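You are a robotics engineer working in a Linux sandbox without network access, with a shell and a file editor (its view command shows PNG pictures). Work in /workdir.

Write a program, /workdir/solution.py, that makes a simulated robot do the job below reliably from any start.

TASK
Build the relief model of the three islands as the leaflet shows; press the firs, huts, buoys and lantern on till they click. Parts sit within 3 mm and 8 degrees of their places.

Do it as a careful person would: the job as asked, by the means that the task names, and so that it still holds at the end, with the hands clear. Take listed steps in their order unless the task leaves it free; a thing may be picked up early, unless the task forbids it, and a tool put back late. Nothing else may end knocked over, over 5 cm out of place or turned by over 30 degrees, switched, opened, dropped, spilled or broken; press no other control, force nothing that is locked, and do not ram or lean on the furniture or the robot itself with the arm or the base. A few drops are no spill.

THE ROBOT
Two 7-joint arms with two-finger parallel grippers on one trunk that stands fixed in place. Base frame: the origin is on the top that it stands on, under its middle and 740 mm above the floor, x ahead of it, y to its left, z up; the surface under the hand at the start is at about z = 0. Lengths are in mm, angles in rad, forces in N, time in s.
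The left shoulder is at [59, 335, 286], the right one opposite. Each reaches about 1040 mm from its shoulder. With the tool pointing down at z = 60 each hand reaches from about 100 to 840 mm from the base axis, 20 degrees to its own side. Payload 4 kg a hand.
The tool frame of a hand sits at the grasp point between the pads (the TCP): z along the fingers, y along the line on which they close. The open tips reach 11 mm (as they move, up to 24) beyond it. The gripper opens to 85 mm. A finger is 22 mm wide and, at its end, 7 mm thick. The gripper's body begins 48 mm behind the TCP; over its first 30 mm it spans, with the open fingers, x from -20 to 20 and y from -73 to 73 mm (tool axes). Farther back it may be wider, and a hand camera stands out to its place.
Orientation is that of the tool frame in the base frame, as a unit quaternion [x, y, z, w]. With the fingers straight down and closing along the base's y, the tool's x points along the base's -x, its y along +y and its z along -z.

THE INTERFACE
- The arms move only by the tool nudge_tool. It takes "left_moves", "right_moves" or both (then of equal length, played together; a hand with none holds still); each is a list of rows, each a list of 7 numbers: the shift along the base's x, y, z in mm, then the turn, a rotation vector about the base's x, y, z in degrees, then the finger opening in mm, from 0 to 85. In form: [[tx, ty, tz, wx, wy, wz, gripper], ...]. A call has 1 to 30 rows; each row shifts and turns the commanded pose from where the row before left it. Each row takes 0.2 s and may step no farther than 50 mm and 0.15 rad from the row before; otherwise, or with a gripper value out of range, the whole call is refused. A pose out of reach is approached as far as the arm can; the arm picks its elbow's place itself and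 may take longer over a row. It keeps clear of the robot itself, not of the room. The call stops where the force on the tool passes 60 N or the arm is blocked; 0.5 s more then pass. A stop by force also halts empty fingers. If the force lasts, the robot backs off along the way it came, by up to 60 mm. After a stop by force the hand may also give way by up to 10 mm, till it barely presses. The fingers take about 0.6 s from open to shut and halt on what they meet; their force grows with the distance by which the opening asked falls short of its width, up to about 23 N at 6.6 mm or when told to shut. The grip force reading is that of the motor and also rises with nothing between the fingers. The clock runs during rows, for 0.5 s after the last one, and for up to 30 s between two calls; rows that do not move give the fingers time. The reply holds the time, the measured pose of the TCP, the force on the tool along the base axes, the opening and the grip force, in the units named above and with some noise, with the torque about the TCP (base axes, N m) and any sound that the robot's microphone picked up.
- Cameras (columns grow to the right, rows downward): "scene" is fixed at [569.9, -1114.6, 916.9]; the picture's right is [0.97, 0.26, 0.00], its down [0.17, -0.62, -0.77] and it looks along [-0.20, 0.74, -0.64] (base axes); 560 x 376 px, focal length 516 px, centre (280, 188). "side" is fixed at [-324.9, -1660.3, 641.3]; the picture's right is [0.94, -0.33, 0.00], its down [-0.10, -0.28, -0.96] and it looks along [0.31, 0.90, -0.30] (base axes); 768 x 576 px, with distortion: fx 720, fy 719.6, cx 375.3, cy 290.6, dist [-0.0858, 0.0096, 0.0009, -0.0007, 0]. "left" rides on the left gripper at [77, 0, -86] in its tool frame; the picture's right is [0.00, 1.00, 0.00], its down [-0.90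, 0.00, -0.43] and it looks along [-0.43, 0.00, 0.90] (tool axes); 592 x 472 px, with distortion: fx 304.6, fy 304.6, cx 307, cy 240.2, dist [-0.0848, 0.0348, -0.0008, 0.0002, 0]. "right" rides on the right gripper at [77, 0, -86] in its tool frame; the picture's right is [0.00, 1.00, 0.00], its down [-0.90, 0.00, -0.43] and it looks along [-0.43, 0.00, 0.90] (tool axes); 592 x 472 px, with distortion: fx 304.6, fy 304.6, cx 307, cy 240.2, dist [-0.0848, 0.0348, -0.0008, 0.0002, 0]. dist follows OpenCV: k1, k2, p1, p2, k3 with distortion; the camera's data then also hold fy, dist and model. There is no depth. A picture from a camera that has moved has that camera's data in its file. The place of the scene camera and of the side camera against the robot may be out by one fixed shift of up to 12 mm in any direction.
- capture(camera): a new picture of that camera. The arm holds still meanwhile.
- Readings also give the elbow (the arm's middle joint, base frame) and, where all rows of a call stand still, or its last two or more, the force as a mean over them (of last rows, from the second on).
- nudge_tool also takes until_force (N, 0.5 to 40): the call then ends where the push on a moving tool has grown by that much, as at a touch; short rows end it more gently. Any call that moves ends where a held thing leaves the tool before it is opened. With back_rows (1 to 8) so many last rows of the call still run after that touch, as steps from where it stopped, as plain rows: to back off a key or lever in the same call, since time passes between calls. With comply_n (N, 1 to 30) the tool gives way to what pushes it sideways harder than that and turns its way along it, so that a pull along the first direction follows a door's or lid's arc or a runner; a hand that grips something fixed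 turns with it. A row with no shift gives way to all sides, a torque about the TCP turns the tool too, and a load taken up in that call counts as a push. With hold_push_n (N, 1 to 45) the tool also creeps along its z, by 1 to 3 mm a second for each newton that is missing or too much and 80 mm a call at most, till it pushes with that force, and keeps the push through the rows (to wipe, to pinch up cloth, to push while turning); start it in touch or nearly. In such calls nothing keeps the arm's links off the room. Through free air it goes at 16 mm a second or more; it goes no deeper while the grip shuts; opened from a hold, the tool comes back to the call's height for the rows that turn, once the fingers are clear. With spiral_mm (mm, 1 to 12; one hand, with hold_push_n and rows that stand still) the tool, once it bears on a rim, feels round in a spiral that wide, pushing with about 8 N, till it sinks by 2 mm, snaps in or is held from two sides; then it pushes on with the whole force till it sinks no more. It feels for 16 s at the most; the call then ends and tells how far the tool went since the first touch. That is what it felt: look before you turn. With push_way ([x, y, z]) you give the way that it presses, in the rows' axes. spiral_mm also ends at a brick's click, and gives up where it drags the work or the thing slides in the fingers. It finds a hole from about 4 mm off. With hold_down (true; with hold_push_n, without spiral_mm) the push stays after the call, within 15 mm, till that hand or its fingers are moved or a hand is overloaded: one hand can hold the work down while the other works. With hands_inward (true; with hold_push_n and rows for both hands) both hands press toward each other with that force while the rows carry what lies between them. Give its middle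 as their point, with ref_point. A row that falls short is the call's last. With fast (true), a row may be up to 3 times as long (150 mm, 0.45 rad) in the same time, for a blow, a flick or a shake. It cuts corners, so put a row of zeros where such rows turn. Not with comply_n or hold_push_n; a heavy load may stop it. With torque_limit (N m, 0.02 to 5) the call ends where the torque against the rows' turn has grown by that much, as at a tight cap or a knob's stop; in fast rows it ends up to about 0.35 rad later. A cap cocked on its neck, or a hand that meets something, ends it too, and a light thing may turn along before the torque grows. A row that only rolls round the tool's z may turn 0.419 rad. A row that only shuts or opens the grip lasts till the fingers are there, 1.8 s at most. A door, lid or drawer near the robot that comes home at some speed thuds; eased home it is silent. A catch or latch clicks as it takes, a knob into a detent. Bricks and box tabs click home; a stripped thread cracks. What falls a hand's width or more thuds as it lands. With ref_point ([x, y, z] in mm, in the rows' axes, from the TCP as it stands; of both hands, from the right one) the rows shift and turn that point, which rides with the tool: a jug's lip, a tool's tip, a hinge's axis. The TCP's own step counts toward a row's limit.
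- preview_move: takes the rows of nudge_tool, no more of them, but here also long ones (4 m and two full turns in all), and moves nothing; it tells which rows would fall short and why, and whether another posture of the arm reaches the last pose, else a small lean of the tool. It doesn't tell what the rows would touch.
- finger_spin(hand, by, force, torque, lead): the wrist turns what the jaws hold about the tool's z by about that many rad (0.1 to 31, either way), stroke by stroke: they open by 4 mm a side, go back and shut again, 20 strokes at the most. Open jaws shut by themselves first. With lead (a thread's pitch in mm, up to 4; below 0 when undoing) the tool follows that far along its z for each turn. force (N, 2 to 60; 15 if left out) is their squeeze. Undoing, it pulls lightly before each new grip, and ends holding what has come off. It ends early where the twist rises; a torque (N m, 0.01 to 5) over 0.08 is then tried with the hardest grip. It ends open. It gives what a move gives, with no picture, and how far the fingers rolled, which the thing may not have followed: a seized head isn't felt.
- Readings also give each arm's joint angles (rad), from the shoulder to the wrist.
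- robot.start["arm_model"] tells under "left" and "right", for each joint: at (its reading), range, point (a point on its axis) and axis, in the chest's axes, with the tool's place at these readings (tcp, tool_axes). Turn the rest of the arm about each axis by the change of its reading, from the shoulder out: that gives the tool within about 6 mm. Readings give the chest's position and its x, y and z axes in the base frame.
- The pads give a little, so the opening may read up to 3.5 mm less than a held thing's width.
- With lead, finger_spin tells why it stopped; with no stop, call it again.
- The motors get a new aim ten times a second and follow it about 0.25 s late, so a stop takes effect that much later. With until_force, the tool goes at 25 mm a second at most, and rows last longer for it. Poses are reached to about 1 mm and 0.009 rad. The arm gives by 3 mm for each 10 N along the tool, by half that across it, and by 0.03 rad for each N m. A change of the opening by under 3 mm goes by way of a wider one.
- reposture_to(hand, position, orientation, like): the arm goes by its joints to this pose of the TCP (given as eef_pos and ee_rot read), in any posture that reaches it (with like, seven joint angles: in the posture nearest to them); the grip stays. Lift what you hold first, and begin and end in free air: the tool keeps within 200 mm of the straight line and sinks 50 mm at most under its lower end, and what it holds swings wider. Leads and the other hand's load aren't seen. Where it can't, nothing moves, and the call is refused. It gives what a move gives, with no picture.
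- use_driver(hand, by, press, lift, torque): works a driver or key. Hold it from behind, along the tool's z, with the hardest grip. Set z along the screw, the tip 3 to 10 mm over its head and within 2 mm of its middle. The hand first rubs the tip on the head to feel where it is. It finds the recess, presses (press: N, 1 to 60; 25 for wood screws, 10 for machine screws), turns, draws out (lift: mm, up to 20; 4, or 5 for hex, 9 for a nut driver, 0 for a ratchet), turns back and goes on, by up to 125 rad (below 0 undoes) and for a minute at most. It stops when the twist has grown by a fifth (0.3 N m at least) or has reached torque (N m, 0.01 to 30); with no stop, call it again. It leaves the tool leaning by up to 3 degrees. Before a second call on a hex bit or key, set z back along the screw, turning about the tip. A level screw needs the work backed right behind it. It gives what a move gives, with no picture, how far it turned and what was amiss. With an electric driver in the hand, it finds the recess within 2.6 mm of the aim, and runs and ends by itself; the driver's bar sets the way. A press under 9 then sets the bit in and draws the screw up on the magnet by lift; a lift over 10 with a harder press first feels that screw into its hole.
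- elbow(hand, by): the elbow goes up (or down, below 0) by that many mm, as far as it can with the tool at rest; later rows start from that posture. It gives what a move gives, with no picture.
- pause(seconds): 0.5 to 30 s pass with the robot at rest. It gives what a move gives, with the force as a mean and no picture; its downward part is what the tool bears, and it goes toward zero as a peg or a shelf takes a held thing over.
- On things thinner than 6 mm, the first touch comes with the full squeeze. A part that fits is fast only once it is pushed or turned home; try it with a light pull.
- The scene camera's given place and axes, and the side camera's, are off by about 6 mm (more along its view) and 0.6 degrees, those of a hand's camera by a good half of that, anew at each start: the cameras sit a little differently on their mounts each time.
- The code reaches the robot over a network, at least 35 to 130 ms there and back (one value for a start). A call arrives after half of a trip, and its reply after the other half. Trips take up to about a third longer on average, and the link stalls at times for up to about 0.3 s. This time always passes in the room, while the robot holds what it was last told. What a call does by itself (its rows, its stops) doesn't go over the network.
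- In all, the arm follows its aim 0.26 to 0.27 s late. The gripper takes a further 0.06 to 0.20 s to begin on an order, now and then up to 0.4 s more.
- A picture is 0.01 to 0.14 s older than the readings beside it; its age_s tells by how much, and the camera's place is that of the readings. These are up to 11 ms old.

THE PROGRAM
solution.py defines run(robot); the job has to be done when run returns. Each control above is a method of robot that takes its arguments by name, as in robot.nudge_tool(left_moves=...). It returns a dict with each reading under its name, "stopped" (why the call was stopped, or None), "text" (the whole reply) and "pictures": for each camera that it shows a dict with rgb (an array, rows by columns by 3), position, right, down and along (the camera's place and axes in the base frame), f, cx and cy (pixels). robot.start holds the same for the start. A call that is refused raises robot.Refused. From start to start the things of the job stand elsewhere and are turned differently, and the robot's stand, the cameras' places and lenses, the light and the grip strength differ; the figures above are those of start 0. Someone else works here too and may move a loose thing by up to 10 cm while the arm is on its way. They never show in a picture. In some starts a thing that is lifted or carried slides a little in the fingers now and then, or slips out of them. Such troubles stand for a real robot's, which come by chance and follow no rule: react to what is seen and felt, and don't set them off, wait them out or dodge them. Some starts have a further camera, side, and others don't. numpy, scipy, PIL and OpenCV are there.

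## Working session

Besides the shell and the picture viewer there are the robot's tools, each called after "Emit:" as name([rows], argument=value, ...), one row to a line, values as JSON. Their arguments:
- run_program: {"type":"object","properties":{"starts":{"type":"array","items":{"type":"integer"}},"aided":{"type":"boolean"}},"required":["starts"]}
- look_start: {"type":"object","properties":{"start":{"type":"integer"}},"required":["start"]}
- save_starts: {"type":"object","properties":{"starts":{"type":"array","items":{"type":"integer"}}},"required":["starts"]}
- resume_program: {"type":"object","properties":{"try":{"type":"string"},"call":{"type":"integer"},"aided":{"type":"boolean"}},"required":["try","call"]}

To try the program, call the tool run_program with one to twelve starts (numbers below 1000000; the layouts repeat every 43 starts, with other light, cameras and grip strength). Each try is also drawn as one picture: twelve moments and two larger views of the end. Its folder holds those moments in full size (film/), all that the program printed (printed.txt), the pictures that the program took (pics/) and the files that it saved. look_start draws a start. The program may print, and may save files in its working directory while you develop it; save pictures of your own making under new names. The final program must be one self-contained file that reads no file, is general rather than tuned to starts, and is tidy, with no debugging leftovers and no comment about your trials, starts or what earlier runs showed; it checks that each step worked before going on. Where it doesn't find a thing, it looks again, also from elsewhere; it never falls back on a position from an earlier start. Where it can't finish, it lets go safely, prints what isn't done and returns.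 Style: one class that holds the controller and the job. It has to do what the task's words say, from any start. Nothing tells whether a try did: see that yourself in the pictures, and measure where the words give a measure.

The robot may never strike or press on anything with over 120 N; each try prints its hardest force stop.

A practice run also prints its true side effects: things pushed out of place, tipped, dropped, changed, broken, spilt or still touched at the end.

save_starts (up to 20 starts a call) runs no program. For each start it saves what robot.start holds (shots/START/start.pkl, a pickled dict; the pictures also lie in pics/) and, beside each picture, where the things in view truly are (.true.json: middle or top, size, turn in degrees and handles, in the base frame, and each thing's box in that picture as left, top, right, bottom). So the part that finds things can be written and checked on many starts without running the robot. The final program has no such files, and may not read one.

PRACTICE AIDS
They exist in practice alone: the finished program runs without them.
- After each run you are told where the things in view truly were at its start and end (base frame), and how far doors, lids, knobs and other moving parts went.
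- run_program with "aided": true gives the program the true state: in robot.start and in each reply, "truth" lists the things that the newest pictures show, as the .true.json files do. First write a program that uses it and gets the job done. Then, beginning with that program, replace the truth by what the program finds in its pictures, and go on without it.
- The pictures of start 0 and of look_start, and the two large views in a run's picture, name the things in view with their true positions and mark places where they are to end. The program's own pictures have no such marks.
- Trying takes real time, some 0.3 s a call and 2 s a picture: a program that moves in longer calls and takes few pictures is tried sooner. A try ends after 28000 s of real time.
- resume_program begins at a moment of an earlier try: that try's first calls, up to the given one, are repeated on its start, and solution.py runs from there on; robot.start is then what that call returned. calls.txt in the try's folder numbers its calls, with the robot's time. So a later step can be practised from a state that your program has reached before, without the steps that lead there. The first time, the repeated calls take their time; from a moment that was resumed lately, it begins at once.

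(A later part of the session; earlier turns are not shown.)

```bash
cd /workdir; sed -n 1,560p src/g_builder.py
```

```text
# ---------------------------------------------------------------- the robot and its job

LINK_RADIUS = 50.0
ARM_BERTH = 78.0
HOVER = 75.0
CLEARING = 22.0
AWKWARD = 7.0
ATTEMPTS = 14


class ReliefBuilder:
    """Controls the robot and builds the model.

    A setback raises RuntimeError and is followed by another attempt at the step.
    """

    def __init__(self, robot):
        self.robot = robot
        self.setbacks = (RuntimeError, ValueError, cv2.error, robot.Refused)
        self.reading = robot.start
        self.sounds = ''
        self.arms = [self.set_up_arm(hand) for hand in ('right', 'left')]
        self.working = self.arms[0]
        self.shapes = {kind: make_part(kind) for kind in dict.fromkeys(step[0] for step in STEPS)}
        self.grasps = {kind: make_grasps(shape) for kind, shape in self.shapes.items()}
        self.board_shape, self.peg_shape = make_board()
        self.board = None
        self.steps = [make_step(*step) for step in STEPS]
        self.parts = []
        self.last_seen = {}
        self.bare = np.zeros(TABLE.shape[:2], bool)
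        self.unknown = None

    def set_up_arm(self, hand):
        arm = make_arm(self.reading['arm_model'][hand], np.array(self.reading['chest position']))
        arm.hand = hand
        arm.aim, arm.opening, arm.load = self.tool(arm), WIDE_OPEN, None
        arm.mount, arm.calibrated, arm.parked = CAMERA_IN_TOOL, False, False
        arm.gains, arm.biases = [], []
        arm.errand, arm.source, arm.shunned, arm.reluctance = None, None, [], 2.0
        return arm

    # ------------------------------------------------------------ readings and plain moves

    def tool(self, arm):
        turn = Rotation.from_quat(self.reading[arm.hand + '_ee_rot']).as_matrix()
        return frame(self.reading[arm.hand + '_eef_pos'], turn=turn)

    def joints(self, arm):
        return np.array(self.reading[arm.hand + '_joint angles'])

    def width(self, arm):
        return float(np.clip(self.reading[arm.hand + '_width'], 0, WIDE_OPEN))

    def take_reply(self, arm, reply, aim):
        """Notes a move's reply and tells whether the move ran to its end."""
        self.reading = reply
        self.sounds += ''.join(line for line in reply['text'].splitlines() if 'heard' in line)
        arm.aim = self.tool(arm) if reply['stopped'] else aim
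        if arm.load and self.width(arm) < 0.4 * arm.load.width:
            load, arm.load, arm.errand = arm.load, None, arm.source
            self.last_seen[load.kind] = arm.aim[:3, 3]
            raise RuntimeError(f'the {load.kind} left the fingers')
        return not reply['stopped']

    def follow(self, arm, poses, **options):
        """Takes the tool through the poses, one in each row; tells whether it got to the last."""
        for first in range(0, len(poses), 30):
            way = [arm.aim, *poses[first:first + 30]]
            rows = [np.r_[(b - a)[:3, 3], np.degrees(spin_vector(b[:3, :3] @ a[:3, :3].T)),
                          arm.opening].tolist() for a, b in zip(way, way[1:])]
            reply = self.robot.nudge_tool(**{arm.hand + '_moves': rows}, **options)
            if not self.take_reply(arm, reply, way[-1]):
                return False
        return True

    def glide(self, arm, goal, step=30.0, **options):
        return self.follow(arm, between(arm.aim, goal, step), **options)

    def advance(self, arm, shift, force):
        """Shifts the tool, slowly at first and at last, till it meets that force."""
        length = np.linalg.norm(shift)
        slow = min(8 / length, 0.4)
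        shares = np.r_[np.linspace(0, slow, 5)[1:-1],
                       np.linspace(slow, 1 - slow, int((1 - 2 * slow) * length / 4) + 2),
                       np.linspace(1 - slow, 1, 5)[1:]]
        return self.follow(arm, [shifted(arm.aim, share * shift) for share in shares],
                           until_force=force)

    def push_down(self, arm, force, **options):
        self.follow(arm, [arm.aim] * 4, hold_push_n=force, push_way=[0, 0, -1], **options)
        arm.aim = self.tool(arm)

    def grip(self, arm, opening):
        opening = float(np.clip(opening, 0, WIDE_OPEN))
        if abs(opening - arm.opening) > 1:
            arm.opening = opening
            self.follow(arm, [arm.aim] * 2)

    def jump(self, arm, goal, joints):
        """Moves the arm by its joints."""
        reply = self.robot.reposture_to(
            hand=arm.hand, position=goal[:3, 3].tolist(), like=joints.tolist(),
            orientation=Rotation.from_matrix(goal[:3, :3]).as_quat().tolist())
        if not self.take_reply(arm, reply, goal):
            raise RuntimeError(f'the {arm.hand} arm was stopped on its way')

    def move_to(self, arm, goal):
        """Takes the tool exactly to a goal nearby; the arm keeps its posture."""
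        try:
            self.jump(arm, goal, self.joints(arm))
        except self.robot.Refused:
            if not self.glide(arm, goal):
                raise

    # ------------------------------------------------------------ keeping clear of things

    def built(self, board):
        return [(self.shapes[step.kind], board @ step.seat) for step in self.steps if step.done]

    def known_things(self, without=None):
        """The shape and pose of the board and of each part that has been seen."""
        loose = [(part.shape, part.pose) for part in self.parts if part is not without]
        if self.board is None:
            return loose
        return [(self.board_shape, self.board), (self.peg_shape, self.board),
                *self.built(self.board), *loose]

    def room_for(self, arm, without=None, planned=False):
        """Points on all that the arm has to keep clear of, the other arm and the x of the wall.

        In a planned room the other arm is taken to be parked. The space under the post's crossbar
        counts as free only for taking a part that lies there.
        """
        if self.unknown is None:
            self.unknown = unknown_things(self.bare)
        other, = (each for each in self.arms if each is not arm)
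        joints = self.parking_posture(other) if planned else self.joints(other)
        hand = apply(tool_at(other, joints), [(0, 0, -20), (0, 0, -70), (50, 0, -110)])
        points = np.vstack([apply(pose, shape.skin) for shape, pose in self.known_things(without)]
                           + [self.unknown, TRUNK, ARM_FOOT + arm.base]
                           + ([] if by_post(without) else [UNDER_CROSSBAR]))
        return Record(by_y=points[points[:, 1].argsort()].T.copy(),
                      high=cKDTree(points[points[:, 2] > 35]),
                      other=cKDTree(np.vstack([arm_balls(other, joints)[0], hand])),
                      wall=TABLE[0, self.bare.sum(0) > 20, 0].max(initial=640))

    def link_gaps(self, arm, joints, room):
        balls = arm_balls(arm, joints)[:, 11:-2]
        gaps = np.min([room.high.query(balls, distance_upper_bound=150)[0], balls[..., 2],
                       room.other.query(balls)[0] - ARM_BERTH, room.wall - balls[..., 0]], axis=0)
        return gaps.min(1) - LINK_RADIUS

    def hand_gap(self, tool, hulls, room, standing=False):
        """The gap between the hulls of a hand and the room.

        For a hand that is standing on something, whatever is lower than its tips doesn't count.
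        """
        corners = apply(tool, np.vstack([hull.corners for hull in hulls]))
        (back, right, lowest), (front, left, _) = corners.min(0), corners.max(0)
        x, _, z = strip = room.by_y[:, slice(*room.by_y[1].searchsorted((right - 40, left + 40)))]
        floor = lowest - (1 if standing else 40)
        points = strip.T[(x > back - 40) & (x < front + 40) & (z > floor)]
        return min(np.inf if standing and lowest > 1 else lowest, room.wall - 5 - front,
                   *(gap_to(hull, tool, points) for hull in hulls),
                   gap_to(hulls[0], tool, room.other.data, ARM_BERTH + 40) - ARM_BERTH)

    def hulls(self, arm):
        """The hulls of the hand as it is now, and of its load."""
        return [gripper_hull(round(self.width(arm)))] + ([arm.load.hull] if arm.load else [])

    def way_margin(self, arm, postures, room):
        """How safe the way through the postures is: infinite if it is roomy, below 0 if blocked.

        Near its ends a way needs little more room than there is at these ends.
        """
        path = np.vstack([np.linspace(a, b, int(np.abs(b - a).max() / 0.06) + 2)
                          for a, b in zip(postures, postures[1:])])
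        tools, gaps = forward(arm, path)[0], self.link_gaps(arm, path, room)
        if gaps.min() < min(0, gaps[0] - 5, gaps[-1] - 5):
            return gaps.min()
        gaps = np.minimum(gaps, [self.hand_gap(tool, self.hulls(arm), room) for tool in tools])
        gone = np.cumsum([0, *np.linalg.norm(np.diff(tools[:, :3, 3], axis=0), axis=1)])
        wanted = np.minimum(gaps[0] + 0.2 * gone, gaps[-1] + 0.2 * (gone[-1] - gone))
        wanted = np.minimum(0.8 * wanted - 3, 25)
        return np.inf if (gaps >= wanted).all() else (gaps - np.minimum(wanted, 0.4 * wanted)).min()

    def travel(self, arm, goal, joints):
        """Takes the arm to the goal by the most direct way that is clear."""
        room, best, way = self.room_for(arm), 0, None
        for number, option in enumerate(ways_between(arm, self.joints(arm), joints)):
            margin = self.way_margin(arm, option, room)
            if margin > best:
                best, way = margin, option
            if best == np.inf or number > 8 and best > 3:
                break
        if way is None:
            raise RuntimeError(f'the {arm.hand} arm has no clear way')
        stops = np.vstack([np.linspace(a, b, int(abs(b[0] - a[0]) / 1.2) + 2)[1:]
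                           for a, b in zip(way, way[1:])])
        arm.parked = False
        for posture in stops[:-1]:
            self.jump(arm, tool_at(arm, posture), posture)
        self.jump(arm, goal, joints)

    def clear_height(self, arm, tool, room):
        """The least height of the tool at which the hand and its load pass over things."""
        hulls = self.hulls(arm)
        tool = shifted(tool, (16 - lowest_point(hulls, tool)) * UP)
        while tool[2, 3] < 260:
            gap = self.hand_gap(tool, hulls, room)
            if gap > 11:
                return tool[2, 3]
            tool = shifted(tool, max(12 - gap, 5) * UP)
        return np.inf

    def low_way(self, arm, goal, joints):
        """Tool poses that take the load toward the goal, low over the table; or None."""
        room, start = self.room_for(arm), self.joints(arm)
        span = (goal - arm.aim)[:3, 3]
        best, way = np.inf, None
        for bulge in (0, 60, -60, 120, -120, 200, -200):
            count = max((np.linalg.norm(span) + 2 * abs(bulge)) / 20,
                        np.abs(joints - start).max() / 0.08)
            shares = np.linspace(0, 1, int(count) + 2)[:, None]
            postures = start + shares * (joints - start)
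            tools = forward(arm, postures)[0]
            tools[:, :3, 3] += ((1 - shares) * (arm.aim - tools[0])[:3, 3]
                                + bulge * np.sin(np.pi * shares) * unit(np.cross(span, UP)))
            heights = np.array([self.clear_height(arm, tool, room) for tool in tools])
            heights[[0, -1]] = np.maximum(heights[[0, -1]], (arm.aim[2, 3], goal[2, 3]))
            tools[:, 2, 3] = heights = ndimage.maximum_filter1d(heights, 5)
            if heights.sum() < best:
                postures, solved = solve_joints(arm, tools, postures)
                if solved.all() and self.link_gaps(arm, postures, room).min() > 5:
                    best, way = heights.sum(), tools
        return way

    def carry(self, arm, station):
        """Takes the load to above the station; low where that can be done, as it might fall."""
        way = self.low_way(arm, station.above, station.joints)
        if way is None:
            self.glide(arm, shifted(arm.aim, max(100 - arm.aim[2, 3], 0) * UP))
            self.travel(arm, station.above, station.joints)
            return
        way = [arm.aim, way[0], *way, way[-1], station.above]
        if not self.follow(arm, [pose for a, b in zip(way, way[1:]) for pose in between(a, b)]):
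            raise RuntimeError(f'the {arm.hand} arm was stopped on its way')

    def parking_posture(self, arm):
        """The arm swung out to its own side, high over the table."""
        posture = CARRY_POSTURE.copy()
        posture[0] = np.sign(arm.base[1] * arm.axes[0, 2]) * np.pi / 2
        posture[6] = np.clip(self.joints(arm)[6], -2.5, 2.5)
        return posture

    def park(self, arm):
        if not arm.parked:
            posture = self.parking_posture(arm)
            self.travel(arm, tool_at(arm, posture), posture)
            arm.parked = True

    def work_with(self, arm):
        for other in self.arms:
            if other is not arm:
                self.park(other)
        self.working = arm

    # ------------------------------------------------------------ looking

    def look(self, arm, picture=None):
        """A view from the hand's camera."""
        picture = picture or self.robot.capture(camera=arm.hand)['pictures'][arm.hand]
        gain = table_gain(picture['rgb'])
        arm.gains += [] if gain is None else [gain]
        usual = np.median(arm.gains or [np.ones(3)], axis=0)
        exposure = 1 if gain is None else np.clip((gain / usual).mean(), 0.87, 1.15)
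        view = make_view(picture, usual * exposure)
        tool = view.pose @ inverse(CAMERA_IN_TOOL)
        arm.biases.append(tool[:3, 3] - self.tool(arm)[:3, 3])
        view.tool = shifted(tool, -np.median(arm.biases, axis=0))
        view.pose = view.tool @ arm.mount
        hide_fingers(view, view.tool, self.width(arm))
        return view

    def look_at(self, target, reach, arms=None, heading=None, slant=0.2):
        """Brings a camera over the target and returns its view; None if no arm gets there."""
        options, rooms = [], {}
        for arm in arms or self.arms:
            rooms[arm.hand] = self.room_for(arm, planned=True)
            costs, poses = zip(*look_poses(arm.base, target, reach, slant))
            for cost, pose, posture, solved in zip(costs, poses, *solve_joints(arm, poses)):
                cost += 0.3 * abs(posture[6] - self.joints(arm)[6]) + 3 * (arm is not self.working)
                if heading is not None:
                    cost += abs((heading_of(pose) - heading + 180) % 360 - 180) / 15
                options += [(cost, arm, pose, posture)] if solved else []
        for _, arm, pose, posture in sorted(options, key=lambda option: option[0]):
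            if (self.hand_gap(pose, [gripper_hull(WIDE_OPEN)], rooms[arm.hand]) > 30
                    and self.link_gaps(arm, posture, rooms[arm.hand])[0] > 20):
                try:
                    self.work_with(arm)
                    self.grip(arm, WIDE_OPEN)
                    self.travel(arm, pose, posture)
                except self.setbacks:
                    continue
                return self.look(arm)
        return None

    def match_board(self, view, pose, spread, reaches):
        view = covered(view, [(self.peg_shape, pose), *self.built(pose)])
        return fit([view], self.board_shape, pose, spread, reaches)

    def track_board(self, view):
        """Updates the board's pose from a view of a calibrated camera; tells whether it could."""
        flat = (4, 4, 0.01, 0.01, 0.01, 2)
        match = self.match_board(view, self.board, flat, (8, 4, 2.5, 2))
        if match.score < 0.7:
            starts = self.board, find_board(view, self.board_shape)[1]
            match = best_of([match] + [self.match_board(view, pose, flat, (20, 14, 8, 4, 2.5, 2))
                                       for pose in starts])
        self.debug('board', match.score, match.share, (match.pose - self.board)[:2, 3], heading_of(match.pose) - heading_of(self.board))
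        if match.score >= 0.5:
            self.board = match.pose
        return match.score >= 0.5

    def locate_board(self):
        """Finds the board roughly, in the first pictures or else by looking along the table."""
        pictures = self.robot.start['pictures']
        views = [self.look(arm, pictures[arm.hand]) for arm in self.arms]
        for name in sorted(pictures.keys() - {arm.hand for arm in self.arms}):
            gain = table_gain(pictures[name]['rgb'])
            views += [] if gain is None else [make_view(pictures[name], gain)]
        for y in (-150, 150, -450, 450, -750, -300, 0, -600, 300, 0):
            score, pose = max((find_board(view, self.board_shape) for view in views if view),
                              key=lambda found: found[0])
            if score > 0.38:
                self.board = pose
                return
            views.append(self.look_at(np.array([300.0, y, 0]), 400))
        raise RuntimeError('the board was not found')

    def find_board_again(self):
        for heading in (0, 120, 240):
            view = self.look_at(self.board[:3, 3], 380, self.calibrated_arms(), heading)
            if view and self.track_board(view):
                return

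    def calibrated_arms(self):
        return [arm for arm in self.arms if arm.calibrated]

    def calibrate(self, arm):
        """Finds how the hand's camera sits, from views of the board from several sides."""
        loose = (5, 5, 4, 0.6, 0.6, 2)
        sightings = []
        first = heading_of(self.tool(arm))
        for turn, reach in ((0, 370), (90, 290), (180, 330), (270, 270), (45, 300), (225, 350),
                            (135, 380), (315, 340)):
            view = self.look_at(self.board[:3, 3], reach, [arm], first + turn)
            if view is None:
                continue
            match = self.match_board(view, self.board, loose, (10, 6, 4, 2.5, 2))
            if match.score < 0.5:
                match = self.match_board(view, find_board(view, self.board_shape)[1], loose,
                                         (16, 10, 6, 4, 2.5, 2))
            if match.score < 0.5:
                continue
            self.board = frame(match.pose[:3, 3] * (1, 1, 0), heading_of(match.pose))
            sightings = sightings[-3:] + [(view, match.edges)]
            if len(sightings) == 4:
                views, edges = zip(*sightings)
                board, mount, error = solve_mount(edges, self.board, arm.mount)
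                if error < 0.5:
                    self.board, arm.mount, arm.calibrated = board, mount, True
                    for view in views:
                        view.pose = view.tool @ mount
                        self.take_stock(view)
                    return
        arm.reluctance += 6
        raise RuntimeError(f'the {arm.hand} camera could not be calibrated')

    # ------------------------------------------------------------ the loose parts

    def is_on_board(self, point):
        return (np.abs(apply(inverse(self.board), point)[:2]) < np.array(BOARD_SIZE) / 2).all()

    def note_part(self, match, quality, astray=False):
        """Lists a part, unless a better sighting claims its place.

        A part is astray if it doesn't stand upright on the table.
        """
        found = Record(kind=match.shape.kind, shape=match.shape, pose=match.pose, astray=astray,
                       middle=apply(match.pose, match.shape.middle), quality=quality)
        rivals = [part for part in self.parts if overlap(part, found)
                  and (part.shape.key == found.shape.key or not (part.astray or astray))]
        if all(quality > part.quality for part in rivals):
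            self.drop_parts(rivals)
            self.parts.append(found)

    def drop_parts(self, parts):
        self.last_seen.update((part.kind, part.middle) for part in parts)
        self.parts = [part for part in self.parts if not any(part is other for other in parts)]

    def take_stock(self, view, least=0.5):
        """Updates the list of upright parts and the map of the bare table from a view."""
        self.drop_parts([part for part in self.parts if is_gone(view, part.shape, part.pose)])
        listed = [part for part in self.parts
                  if not part.astray and in_sight(view, part.shape, part.pose)]
        matches = [fit_resting(view, part.shape, part.pose) for part in listed]
        self.drop_parts([part for part, match in zip(listed, matches)
                         if match.score > 0.7 and not overlap(part, match)])
        sure = [part for part in self.parts if part.astray]
        sure += [match for match in matches if match.score > 0.75]
        explained = covered(view, [(self.board_shape, self.board),
                                   *((each.shape, each.pose) for each in sure)]).hidden
        wanted = dict.fromkeys(step.kind for step in self.steps if not step.done)
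        matches += detect(view, [self.shapes[kind] for kind in wanted], explained)
        for match in matches:
            quality = (match.score * min(match.share / 0.7, 1)
                       - np.linalg.norm(match.middle - view.pose[:3, 3]) / 2500)
            if (match.score > least and quality > 0.4 and not self.is_on_board(match.middle)
                    and np.hypot(*match.middle[:2]) > POST_FOOT
                    and table_around(view, match) > 0.4):
                self.note_part(match, quality)
        self.bare |= bare_table(view, covered(view, self.known_things()).hidden > view.hidden)
        self.unknown = None

    def survey(self):
        """Looks over the table around the board."""
        for y, x in ((-320, 140), (-320, 460), (0, 460), (320, 460), (320, 140), (0, 100)):
            view = self.look_at(np.array([x, self.board[1, 3] + y, 0]), 390)
            if view:
                self.take_stock(view)

    def parts_for(self, step):
        """The surest parts of the step's kind, as many as are needed, and how many are missing."""
        needed = sum(other.kind == step.kind and not other.done for other in self.steps)
        parts = sorted((part for part in self.parts if part.kind == step.kind),
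                       key=lambda part: -part.quality)[:needed]
        return parts, needed - len(parts)

    def examine(self, step, spot):
        """Looks at a spot from three sides, and lists the step's part if it lies there anyhow."""
        shape, views = self.shapes[step.kind], []
        first = heading_of(self.tool(self.working))
        for turn, reach in product((0, 120, 240), (190 + shape.size / 3, 280, 340)):
            if len(views) <= turn // 120:
                view = self.look_at(spot, reach, self.calibrated_arms(), first + turn, slant=0.45)
                views += [view] if view else []
        if len(views) < 2:
            return
        match = locate(views, shape, self.known_things(), spot)
        self.debug('examine', spot, match.score, match.share, match.middle, tilt_of(match.pose))
        if match.score > 0.4:
            astray = tilt_of(match.pose) > 8 or match.middle[2] > shape.middle[2] + 3
            if not astray:
                match.pose = (frame(match.middle * (1, 1, 0), heading_of(match.pose))
                              @ frame(-shape.middle * (1, 1, 0)))
            self.note_part(match, 1.0, astray)

    def search(self, step):
        """Looks for a missing part from ever more places, first where it was last seen."""
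        def doubt(sighting):
            return np.linalg.norm(sighting[0] - around) - 400 * min(sighting[1], 0.5)

        around = self.last_seen.get(step.kind, self.board[:3, 3]) * (1, 1, 0)
        spots = lattice((60, 300, 540), self.board[1, 3] + np.arange(-600, 601, 240), 0)
        spots = sorted(spots.reshape(-1, 3), key=lambda spot: np.linalg.norm(spot - around))
        open_table = ndimage.uniform_filter(self.bare.astype(float), 15)
        examined, missing = [], self.parts_for(step)[1]
        for number, spot in enumerate([around] * 3 + spots):
            heading = heading_of(self.tool(self.working)) + (120 if number in (1, 2) else 0)
            view = self.look_at(spot, 320, heading=heading)
            if view is None:
                continue
            if self.working.calibrated and self.is_on_board(spot):
                self.track_board(view)
            self.take_stock(view, least=0.75)
            for stray, share in sorted(strays(view, self.shapes[step.kind], self.known_things()),
                                       key=doubt):
                if (self.parts_for(step)[1] >= missing and (step.misses or share > 0.2)
                        and at_cell(open_table, stray) > (0.3 if step.misses else 0.6)
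                        and all(np.linalg.norm(stray - other) > 35 for other in examined)):
                    examined.append(stray)
                    self.examine(step, stray)
            if self.parts_for(step)[1] < missing:
                return

    # ------------------------------------------------------------ planning

    def reachable(self, arm, tools, rise, room, slack, aslant=False):
        """The numbers of the tool poses that the arm reaches, with its postures backed off."""
        numbers = [number for number, tool in enumerate(tools) if may_reach(arm, tool, 2 * slack)]
        if not numbers:
            return []
        joints, solved = solve_joints(arm, [backed_off(tools[number], by, aslant)
                                            for by in (0, rise) for number in numbers])
        solved &= self.link_gaps(arm, joints, room) > 5 + slack
        solved &= np.abs(joints[:, 6]) < arm.limits[6, 1] - 0.05 * slack
        return [(numbers[k], joints[len(numbers) + k])
                for k in np.flatnonzero(solved.reshape(2, -1).all(0))]

    def station(self, arm, poses, grasp, room, rise, roll, costs=None, slack=3.0, aslant=False):
        """Of the poses of a part, the one where the arm best holds it with the grasp, or None.

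        The hand comes in by rise, from above or else aslant along its fingers. It should roll its
        wrist little from the angle roll, and avoid the poses at which it has had setbacks.
        """
        tools = [pose @ grasp.pose for pose in poses]
        options = []
        for number, joints in self.reachable(arm, tools, rise, room, slack, aslant):
            tool = tools[number]
            cost = 0.25 * abs(joints[6] - roll) + (costs[number] if costs else 0)
            for other in arm.shunned:
                if distance(tool, other) < 40:
                    cost += (2 + 2 * (abs(tool[:3, 1] @ other[:3, 1]) > 0.8)
                             + 2 * (angle_between(tool, other) < 12))
            options.append(Record(pose=poses[number], tool=tool, joints=joints, cost=cost,
                                  above=backed_off(tool, rise, aslant)))
        best = None
        for option in sorted(options, key=lambda option: option.cost):
            if best and option.cost >= best.cost:
                break
            way = [option.tool] + (between(option.tool, option.above, 20) if aslant else [])
            for spare, cramped in ((16, 0), (9, 1.5)):
                opening = min(grasp.width + spare, WIDE_OPEN)
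                hulls = [gripper_hull(round(width)) for width in (opening, grasp.width)]
                gap = min(self.hand_gap(tool, hulls, room, standing=True) for tool in way)
                cost = option.cost + cramped + max(slack + 6 - gap, 0) / 2
                if gap > slack and (best is None or cost < best.cost):
                    best = Record(**{**vars(option), 'cost': cost, 'opening': opening})
        return best

    def take_station(self, arm, part, poses, grasp, room, slack=3.0):
        return self.station(arm, poses, grasp, room, HOVER, self.joints(arm)[6], slack=slack,
                            aslant=by_post(part))

    def seat_station(self, arm, step, grasp, room, roll, slack=3.0):
        """The station that seats the step's part, with the camera over the board if it can be."""
        seat = self.board @ step.seat
        seats = turned_copies(seat) if self.shapes[step.kind].turned else [seat]
        costs = [distance(pose @ grasp.pose @ CAMERA_IN_TOOL, shifted(self.board, 150 * UP)) / 100
                 for pose in seats]
        return self.station(arm, seats, grasp, room, step.entry + CLEARING, roll, costs, slack)

    def seaters(self, step):
        """The arms and grasps that can seat the step's part, and their stations, the best first."""
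        rooms = [(arm, self.room_for(arm, planned=True)) for arm in self.arms
                 if arm.calibrated or arm.reluctance < AWKWARD]
        for grasp, (arm, room) in product(self.grasps[step.kind], rooms):
            station = self.seat_station(arm, step, grasp, room, self.joints(arm)[6])
            if station:
                yield arm, grasp, station

    def free_places(self, step, near):
        """Upright poses on the bare table, with costs; low where a hand can take the part home."""
        shape = self.shapes[step.kind]
        free = self.bare.astype(np.uint8)
        for thing, pose in self.known_things():
```

```bash
cd /workdir; sed -n 560,1070p src/g_builder.py
```

```text
        for thing, pose in self.known_things():
            corners = (apply(pose, thing.vertices) - TABLE[0, 0])[:, :2] / CELL
            cv2.fillConvexPoly(free, cv2.convexHull(corners.round().astype(np.int32)), 0)
        room = ndimage.distance_transform_edt(free)[::3, ::3].ravel() * CELL
        spots = TABLE[::3, ::3].reshape(-1, 3)
        crowding = np.maximum(shape.size / 2 + 50 - room, 0)
        spot_costs = crowding / 12 + np.linalg.norm(spots - near, axis=1) / 200
        spot_costs[(crowding > 42) | (spots[:, 0] < 60)] = np.inf
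        poses, costs = [], []
        while len(poses) < 400 and spot_costs.min() < np.inf:
            best = spots[spot_costs.argmin()]
            poses += [frame(best, yaw) @ frame(-shape.middle * (1, 1, 0))
                      for yaw in range(0, 360, 30)]
            costs += [spot_costs.min()] * 12
            spot_costs[np.linalg.norm(spots - best, axis=1) < 65] = np.inf
        handy = np.zeros(len(poses), bool)
        for arm, grasp, _ in islice(self.seaters(step), 6):
            room, tools = self.room_for(arm, planned=True), [pose @ grasp.pose for pose in poses]
            for number, _ in self.reachable(arm, tools, HOVER, room, slack=8):
                hulls = [gripper_hull(round(grasp.width + 9))]
                handy[number] |= self.hand_gap(tools[number], hulls, room, standing=True) > 8
        if shape.turned:
            handy = handy.reshape(-1, 12).any(1).repeat(12)
        costs = np.array(costs) + 8 * ~handy
        order = np.argsort(costs, kind='stable')
        return [Record(pose=poses[number], cost=costs[number]) for number in order[:180]]

    def free_station(self, arm, shape, grasp, places, room, roll):
        """The best station at which to let the part go on one of the free places, or None."""
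        best = None
        for cost, release in sorted(releases(shape, grasp), key=lambda option: option[0]):
            if best and cost + places[0].cost >= best.cost:
                break
            station = self.station(arm, [place.pose @ release for place in places], grasp, room,
                                   CLEARING, roll, [cost + place.cost for place in places], slack=6)
            if station and (best is None or station.cost < best.cost):
                best = station
        return best

    def plan(self, part, grasps, find_station):
        """The best way for one hand to take the part to a station, or None."""
        any_way_round = part.shape.turned and grasps is self.grasps[part.kind]
        sources = turned_copies(part.pose) if any_way_round else [part.pose]
        best = None
        for arm in sorted(self.arms, key=lambda arm: arm is not self.working):
            room, trials = self.room_for(arm, part, planned=True), 0
            change = 1.2 * (arm is not self.working) if arm.calibrated else arm.reluctance
            for grasp in grasps:
                if best and change + grasp.outlook >= best.cost:
                    break
                take = self.take_station(arm, part, sources, grasp, room)
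                put = take and find_station(arm, grasp, room, take.joints[6])
                cost = change + grasp.cost + take.cost + put.cost if put else np.inf
                if put and (best is None or cost < best.cost):
                    best = Record(arm=arm, part=part, grasp=grasp, take=take, put=put, cost=cost)
                trials += bool(put)
                if trials == 8:
                    break
        return best

    def plan_relay(self, step, part):
        """The best way to bring the part to a free place of the table, or None."""
        def release(arm, grasp, *terms):
            return self.free_station(arm, part.shape, grasp, places, *terms)

        places = self.free_places(step, part.middle)
        plan = not part.astray and self.plan(part, self.grasps[step.kind], release)
        if plan and plan.take.cost < AWKWARD:
            return plan
        return cheapest(plan, self.plan(part, loose_grasps(part.shape, part.pose), release))

    def plan_slide(self, part):
        """The best way to slide the part out into the open, or None."""
        def crowding(pose):
            gaps = things.query(apply(pose, part.shape.skin), distance_upper_bound=40)[0]
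            return np.mean(np.sort(np.maximum(35 - gaps, 0))[-len(gaps) // 4:]) / 2

        def slide(arm, grasp, room, roll):
            return self.station(arm, poses, grasp, room, CLEARING, roll, costs)

        things = cKDTree(self.room_for(self.working, part).by_y.T)
        now, poses, costs = crowding(part.pose), [], []
        for way, length in product(ring(circle(1), 0), (20, 35, 50)):
            pose = shifted(part.pose, length * way)
            passed = [crowding(each) for each in between(part.pose, pose, 8)]
            on_table = at_cell(self.bare.view(np.uint8), part.middle + length * way)
            if on_table and max(passed) < now + 1:
                poses.append(pose)
                costs.append(passed[-1] + length / 50)
        return self.plan(part, list(touches(part.shape, part.pose)), slide)

    def choose(self, step):
        """Plans how to take the next part for the step: one that is astray, else the nearest.

        If no hand can well bring a part straight to its seat, the plan takes it to a free place.
        If the fingers have no room beside it, the plan slides it into the open.
        """
        def seat(arm, *terms):
            return self.seat_station(arm, step, *terms)

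        parts = sorted(self.parts_for(step)[0], key=lambda part: (
            not part.astray, distance(part.pose, self.working.aim)))
        for part in parts:
            direct = not part.astray and self.plan(part, self.grasps[step.kind], seat)
            plan = direct
            if not direct or direct.take.cost >= AWKWARD:
                plan = cheapest(direct, self.plan_relay(step, part))
            if plan:
                return Record(**vars(plan), purpose='seat' if plan is direct else 'relay')
            plan = self.plan_slide(part)
            if plan:
                return Record(**vars(plan), purpose='slide')
        self.drop_parts(parts[:1])
        step.misses += 1
        raise RuntimeError(f'no hand can take the {step.kind}')

    # ------------------------------------------------------------ handling parts

    def confirm(self, part, view):
        """The part as a close view shows it; it may have been moved since it was last seen."""
        match = fit_resting(view, part.shape, part.pose)
        self.debug('confirm', match.score, match.share, match.middle - part.middle, part.quality)
        stayed = part.quality > 0.5 and distance(match.pose, part.pose) < 4
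        self.drop_parts([part])
        if match.score > (0.3 if part.astray else 0.42 if stayed else 0.6):
            self.note_part(match, max(part.quality, 0.95), part.astray)
        self.take_stock(view, least=0.7)
        for found in sorted(self.parts, key=lambda found: -found.quality):
            if found.kind == part.kind and distance(found.pose, part.pose) < 20:
                return found
        if is_gone(view, part.shape, part.pose):
            self.working.errand = None
        raise RuntimeError(f'the {part.kind} is not where it was seen')

    def approach(self, step):
        """Brings an open hand over a part for the step; returns the plan, checked from there."""
        for _ in range(4):
            plan = self.choose(step)
            arm, part, pose = plan.arm, plan.part, plan.take.pose
            arm.errand = plan.take.tool
            if not arm.calibrated:
                self.calibrate(arm)
                continue
            self.work_with(arm)
            self.grip(arm, plan.take.opening)
            self.travel(arm, plan.take.above, plan.take.joints)
            plan.part = found = self.confirm(part, self.look(arm))
            upright = found.shape.turned and not found.astray
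            pose = frame(found.pose[:3, 3], heading_of(pose)) if upright else found.pose
            plan.take = self.take_station(arm, found, [pose], plan.grasp,
                                          self.room_for(arm, found), slack=1.5)
            if plan.take and found.astray == part.astray and self.is_near(arm, plan.take.above):
                return plan
        raise RuntimeError(f'the hand did not get over the {step.kind}')

    def is_near(self, arm, pose):
        return distance(pose, arm.aim) < 15 and angle_between(pose, arm.aim) < 20

    def pick(self, plan):
        """Takes the part up, and notes how it sits in the fingers."""
        arm, part, take = plan.arm, plan.part, plan.take
        self.grip(arm, take.opening)
        across, back = take.tool[:3, 1], (take.above - take.tool)[:3, 3]
        way = unit(back - (back @ across) * across)
        way *= np.ptp(apply(part.pose, part.shape.vertices) @ way).clip(0, 45) + 4
        self.move_to(arm, shifted(take.tool, way))
        if not any(self.advance(arm, (take.tool - arm.aim)[:3, 3], 4)
                   or arm.aim[2, 3] < take.tool[2, 3] + 2.5 for _ in range(2)):
            self.glide(arm, shifted(arm.aim, way), step=8)
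            self.drop_parts([part])
            raise RuntimeError(f'the fingers met something beside the {part.kind}')
        self.grip(arm, 0)
        self.drop_parts([part])
        tool, width = self.tool(arm), self.width(arm)
        self.debug('pick', (tool - take.tool)[:3, 3], width - plan.grasp.width)
        if not -5 - 0.15 * width * part.astray < width - plan.grasp.width < 4:
            self.grip(arm, max(take.opening, width + 9))
            self.glide(arm, shifted(arm.aim, way), step=8)
            raise RuntimeError(f'the fingers did not close on the {part.kind}')
        off_centre = (inverse(tool) @ take.tool)[1, 3] * tool[:3, 1]
        arm.load = make_load(part.shape, inverse(tool) @ shifted(take.pose, -off_centre), width)
        arm.source = take.tool
        if by_post(part):
            self.advance(arm, 0.7 * back, 10)
        self.lift(arm)

    def slide(self, plan):
        """Draws the part along, with the finger tips pressing lightly on its top."""
        arm = plan.arm
        self.grip(arm, NEARLY_SHUT)
        self.move_to(arm, shifted(plan.take.tool, 12 * UP))
        self.drop_parts([plan.part])
        if not self.advance(arm, -18 * UP, 2):
            goal = shifted(arm.aim, (plan.put.tool - plan.take.tool)[:3, 3] * (1, 1, 0))
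            self.follow(arm, between(arm.aim, goal, 3), hold_push_n=3, push_way=[0, 0, -1])
            arm.aim = self.tool(arm)
        self.glide(arm, shifted(arm.aim, HOVER * UP), step=15)
        self.grip(arm, WIDE_OPEN)
        self.take_stock(self.look(arm))

    def pegs_at(self, arm):
        """Points on the pegs that the load is close to, and may hang on."""
        pegs = apply(self.board, self.peg_shape.skin)
        load = apply(arm.aim @ arm.load.pose, arm.load.shape.skin)
        return pegs[cKDTree(load[:, :2]).query(pegs[:, :2])[0] < 12]

    def lift(self, arm):
        """Lifts the load gently off the ground and off any peg, to which it gives way."""
        pegs = self.pegs_at(arm)
        foot = lowest_point([arm.load.hull], arm.aim)
        top = arm.aim[2, 3] + max(pegs[:, 2].max(initial=0) + 6 - foot, 12)
        for _ in range(10):
            if (self.advance(arm, (top - arm.aim[2, 3]) * UP, 4 if len(pegs) else 10)
                    or arm.aim[2, 3] > top - 2):
                return
            if not len(pegs):
                break
            middle = apply(arm.aim @ arm.load.pose, arm.load.shape.middle)
            self.give_way(arm, pegs[np.linalg.norm(pegs - middle, axis=1).argmin()], UP, (1, 1, 1))
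        kind = arm.load.kind
        self.let_go(arm, self.width(arm) + 9, 25 * UP)
        raise RuntimeError(f'the {kind} is caught on something')

    def check_grip(self, arm, view):
        """Finds how the held part sits in the fingers now; it may have slid or tipped in them."""
        shape, pose = arm.load.shape, view.tool @ arm.load.pose
        play = (1, 0.5, 0.25, 1, 0.01, 0.01) if shape.turned else (1, 0.5, 0.08, 0.01, 0.01, 3)
        level = frame(yaw=heading_of(view.tool))[:3, :3]
        match = fit([view], shape, pose, play, (8, 5, 3, 2), level)
        pads = view.tool @ frame((0, 0, finger_tip(arm.load.width) - 4))
        starts = [match.pose]
        if match.score < 0.7:
            starts += [pads @ twist((x, 0, z, 0, pitch, 0)) @ inverse(pads) @ pose
                       for x in (0, -6, 6) for z in (0, 4) for pitch in (0, -12, 12)]
        slid = best_of(fit([view], shape, start, (2, 0.5, 3, 1, 8, 3), (12, 8, 5, 3, 2),
                           view.tool[:3, :3]) for start in starts)
        # A part slides down but never up; if it seems to, its distance has been misjudged.
        risen = (slid.pose @ inverse(pose) @ pads - pads)[2, 3]
        ray = unit(slid.middle - view.pose[:3, 3])
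        slid.pose = shifted(slid.pose, ray * np.clip(risen / max(-ray[2], 0.3), 0, 3))
        self.debug('grip', match.score, (match.pose - pose)[:3, 3] @ view.tool[:3, :3], slid.score, (slid.pose - pose)[:3, 3] @ view.tool[:3, :3], angle_between(slid.pose, match.pose), self.width(arm) - arm.load.width)
        if slid.score > match.score + 0.12:
            match = slid
            self.debug('SLID')
        if match.score < 0.4:
            arm.errand = None
            raise RuntimeError(f'the {shape.kind} sits badly in the fingers')
        arm.load = make_load(shape, inverse(view.tool) @ match.pose, self.width(arm))

    def held(self, arm):
        """The grasp that the hand has on its load."""
        return Record(pose=inverse(arm.load.pose), width=arm.load.width)

    def line_up(self, arm, step):
        """Brings the held part over its pegs; returns the station that seats it."""
        for looks in range(5):
            station = self.seat_station(arm, step, self.held(arm), self.room_for(arm),
                                        self.joints(arm)[6], slack=0)
            if station is None:
                raise RuntimeError(f'the {step.kind} cannot be put on with this grip')
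            arm.errand = station.tool
            if looks and self.is_near(arm, station.above):
                return station
            self.carry(arm, station)
            view = self.look(arm)
            self.check_grip(arm, view)
            if not self.track_board(covered(view, [(arm.load.shape, view.tool @ arm.load.pose)])):
                self.put_down(arm, step)
                self.find_board_again()
                raise RuntimeError('the board is not where it was')
        raise RuntimeError(f'the {step.kind} could not be lined up')

    def give_way(self, arm, pivot, way, axes):
        """Bears lightly along the way, then shifts and turns the load as the pegs push it.

        It turns about the pivot, and only about those of the base's axes that are marked.
        """
        start = arm.aim
        self.follow(arm, [shifted(start, 2 * way)] * 4)
        force = np.array(self.reading[arm.hand + '_mean force'])
        couple = self.reading[arm.hand + '_moment'] - np.cross(pivot - start[:3, 3], force) / 1000
        turn = np.clip(20 * np.sign(couple) * np.maximum(np.abs(couple) - 0.03, 0), -1.2, 1.2)
        yielding = twist((*np.clip(0.22 * force[:2], -1, 1), 0, *(turn * axes)))
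        self.debug('feel', force, couple * 100, axes, self.tool(arm)[:3, 3] - start[:3, 3])
        self.follow(arm, [frame(pivot) @ yielding @ frame(-pivot) @ start] * 2)

    def insert(self, arm, step, seated):
        """Slides the held part down its pegs; returns how far the tool stays above seated."""
        def left():
            return self.tool(arm)[2, 3] - seated[2, 3]

        self.move_to(arm, shifted(seated, (step.entry + 8) * UP))
        self.sounds = ''
        self.advance(arm, -12.5 * UP, 3)
        for number, force in enumerate((4, 4, 5, 5, 5, 6, 6, 6, 7, 8, 9, 10)):
            if left() > step.entry + 2 or number > 1 and left() > step.entry - 1.5:
                break
            depth = np.clip(step.entry - left(), 0, arm.load.shape.high[2])
            pegs = [x for x, top in step.pegs if top > min(left(), step.entry - 1)]
            pivot = apply(arm.aim @ arm.load.pose, (np.mean(pegs), 0, depth / 2))
            self.give_way(arm, pivot, -UP, (depth > 6, depth > 6, len(pegs) > 1))
            pressing = step.clicks and left() < step.entry - 3
            self.advance(arm, -max(left() + 4, 2) * UP, max(force, 8 * pressing))
            self.debug('low', left(), (self.tool(arm) - seated)[:2, 3], np.array(self.reading[arm.hand + '_ft_force']), self.sounds)
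            if left() < 1.5 or 'snap' in self.sounds or number > 1 and left() < 3.5:
                break
        if step.clicks and 'snap' not in self.sounds and left() < 3.5:
            self.push_down(arm, 12)
            self.debug('push', self.tool(arm)[:3, 3] - seated[:3, 3], self.sounds)
        return left()

    def let_go(self, arm, opening, way):
        """Opens the fingers and draws the hand back by way, then up."""
        self.last_seen[arm.load.kind], arm.load = arm.aim[:3, 3], None
        self.grip(arm, opening)
        clear = shifted(arm.aim, way)
        self.follow(arm, between(arm.aim, clear, 4) + between(clear, shifted(clear, 50 * UP), 15))

    def height_seen(self, view, step):
        """How far above its seat the view shows the step's part; None if it isn't on its pegs."""
        shape = self.shapes[step.kind]
        self.track_board(covered(view, [(shape, self.board @ step.seat)]))
        seat = self.board @ step.seat
        spread = (0.3, 0.3, 4, 0.5, 0.5 if shape.turned else 2, 0.5)
        match = best_of(fit([view], shape, shifted(seat, rise * UP), spread, axes=seat[:3, :3])
                        for rise in np.arange(0, step.entry + 1, 6))
        self.debug('seen', match.score, match.share, (match.pose - seat)[:3, 3])
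        height = match.middle[2] - apply(seat, shape.middle)[2]
        return height if match.score > 0.45 and height > -7 else None

    def press_home(self, arm, step, station):
        """Pushes the part down with the finger tips; returns how much too high they felt it."""
        shape = self.shapes[step.kind]
        straddle = max(0.45 * (shape.high[1] - shape.low[1]), 8)
        self.grip(arm, 1.5 if 'boat' in step.kind else straddle)
        start = shape.high[2] + min(step.entry, 20)
        self.move_to(arm, shifted(station.tool, start * UP))
        self.advance(arm, -start * UP, 6)
        self.push_down(arm, 16)
        felt = lowest_point(self.hulls(arm), arm.aim) - step.seat[2, 3] - shape.high[2]
        self.debug('press', felt, self.sounds)
        self.glide(arm, shifted(arm.aim, 3 * UP))
        self.grip(arm, station.opening)
        self.glide(arm, shifted(station.tool, (step.entry + 65) * UP))
        return felt

    def see_home(self, arm, step, station):
        """Checks that the part sits on its seat, and has clicked if it should; else presses it.

        One view tells a height only roughly, so a click or the touch of a press counts for more.
        """
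        felt = np.inf
        for presses in range(4):
            height = self.height_seen(self.look(arm), step)
            if height is None:
                raise RuntimeError(f'the {step.kind} is not on its pegs')
            clicked = self.sounds.rfind('snap') > self.sounds.rfind('pop')
            sure = clicked if step.clicks else felt < 1.5
            if height < 6 and sure or height < 3 and (presses > 1 or not step.clicks):
                step.done = True
                return
            felt = self.press_home(arm, step, station)
        step.stuck = True
        raise RuntimeError(f'the {step.kind} does not go home')

    def put_on(self, arm, step):
        """Slides the held part onto its pegs and lets go; where it misses, it looks again."""
        for offset in (0, 0, 1.5, -1.5):
            station = self.line_up(arm, step)
            seated = shifted(station.tool, offset * np.cross(station.tool[:3, 1], UP))
            left = self.insert(arm, step, seated)
            if left < step.entry - 4:
                self.let_go(arm, station.opening, (step.entry + 10 - left) * UP)
                return self.see_home(arm, step, station)
            self.lift(arm)
        raise RuntimeError(f'the {step.kind} did not go on its pegs')

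    def put_down(self, arm, step):
        """Sets the held part on a free place of the table."""
        shape = arm.load.shape
        places = self.free_places(step, arm.aim[:3, 3])
        station = self.free_station(arm, shape, self.held(arm), places, self.room_for(arm),
                                    self.joints(arm)[6])
        if station is None:
            raise RuntimeError(f'there is no room to put the {shape.kind} down')
        self.debug('put down', station.cost, station.pose[:3, 3], tilt_of(station.pose), 180 - tilt_of(station.tool))
        arm.errand = station.tool
        self.carry(arm, station)
        self.advance(arm, -(CLEARING + 3) * UP, 3)
        self.glide(arm, shifted(arm.aim, UP))
        self.let_go(arm, station.opening, -25 * unit(station.tool[:3, 2] - UP))
        if tilt_of(station.pose) < 25:
            place = frame(station.pose[:3, 3] * (1, 1, 0), heading_of(station.pose))
            self.note_part(Record(shape=shape, pose=place), 0.5)

    def set_down_here(self, arm):
        """Lowers the load onto whatever is under it, and lets go."""
        self.advance(arm, -(lowest_point([arm.load.hull], arm.aim) + 3) * UP, 3)
        self.let_go(arm, self.width(arm) + 9, 25 * UP)

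    def free_hand(self, step):
        """Gets the hand empty and clear of things, as it may not be after a setback."""
        arm = self.working
        if arm.load:
            self.lift(arm)
            if not any(self.succeeds(self.put_down, arm, step) or not arm.load for _ in range(3)):
                self.set_down_here(arm)
        if self.hand_gap(arm.aim, self.hulls(arm), self.room_for(arm)) < 35 or not arm.opening:
            self.grip(arm, arm.opening or self.width(arm) + 9)
            self.advance(arm, max(85 - lowest_point(self.hulls(arm), arm.aim), 10) * UP, 10)

    def finish_on_pegs(self, step):
        """Sees the step's part home if it has landed on its pegs; tells whether it has."""
        seat = self.board @ step.seat
        for part in [] if step.stuck else self.parts_for(step)[0]:
            offset = inverse(seat) @ part.pose
            askew = tilt_of(offset) if part.shape.turned else angle_between(seat, part.pose)
            if np.linalg.norm(offset[:2, 3]) < 4 and offset[2, 3] < step.entry - 1 and askew < 12:
                step.stuck = True
                self.drop_parts([part])
                for arm, _, station in self.seaters(step):
                    if not arm.calibrated:
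                        self.calibrate(arm)
                    self.work_with(arm)
                    self.grip(arm, station.opening)
                    self.travel(arm, shifted(station.tool, (step.entry + 65) * UP), station.joints)
                    self.sounds = ''
                    self.see_home(arm, step, station)
                    break
                return True
        return False

    # ------------------------------------------------------------ the job

    def attempt(self, step, in_doubt):
        """Brings a part to its seat, or at least to a better place."""
        self.free_hand(step)
        if in_doubt:
            self.find_board_again()
        if self.parts_for(step)[1]:
            self.search(step)
        if not self.parts_for(step)[0]:
            step.misses += 1
            raise RuntimeError(f'the {step.kind} was not found')
        if not self.finish_on_pegs(step):
            plan = self.approach(step)
            self.debug('plan', plan.arm.hand, plan.purpose, plan.cost, plan.grasp.pose[:3, 3], 180 - tilt_of(plan.take.tool), 180 - tilt_of(plan.grasp.pose), plan.part.middle, plan.part.quality)
            if plan.purpose == 'slide':
                return self.slide(plan)
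            self.pick(plan)
            step.stuck = False
            if plan.purpose == 'seat':
                self.put_on(plan.arm, step)
            else:
                self.put_down(plan.arm, step)

    def succeeds(self, action, *terms):
        """Tells whether the action went without a setback; after one, the arms vary their ways."""
        for arm in self.arms:
            arm.errand = None
        try:
            action(*terms)
        except self.setbacks as setback:
            print(f'Setback: {setback}.', self.reading['clock'], self.robot.n)
            for arm in self.arms:
                arm.shunned += [] if arm.errand is None else [arm.errand]
            return False
        return True

    def get_ready(self):
        """Finds the board, calibrates a camera on it and looks for the parts."""
        self.locate_board()
        arms = sorted(self.arms, key=lambda arm: np.linalg.norm(arm.base - self.board[:3, 3]))
        if not any(self.succeeds(self.calibrate, arm) for arm in arms):
            raise RuntimeError('the board does not show clearly')
        self.survey()

    def do_step(self, step):
        for arm in self.arms:
            arm.shunned = []
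        for number in range(ATTEMPTS):
            if step.done or step.misses > 2:
                break
            self.succeeds(self.attempt, step, number % 5 == 4)
        self.succeeds(self.free_hand, step)

    def debug(self, *items):
        print('   ', *(f'{item:.2f}' if isinstance(item, float) else np.round(item, 1) if isinstance(item, np.ndarray) else item for item in items), file=self.robot.trace)

    def build(self):
        """Takes the steps in order; one that would cover an unfinished step is left out."""
        if any(self.succeeds(self.get_ready) for _ in range(2)):
            for number, step in enumerate(self.steps):
                self.debug('STEP', step.kind, self.reading['clock'], self.robot.n)
                if all(other.done for other in self.steps[:number] if other.site == step.site):
                    self.do_step(step)
        for arm in self.arms:
            self.succeeds(self.park, arm)
        left = [step.kind for step in self.steps if not step.done]
        print(f'Not done: {", ".join(left)}.' if left else 'The model is built.')


def run(robot):
    ReliefBuilder(robot).build()
```

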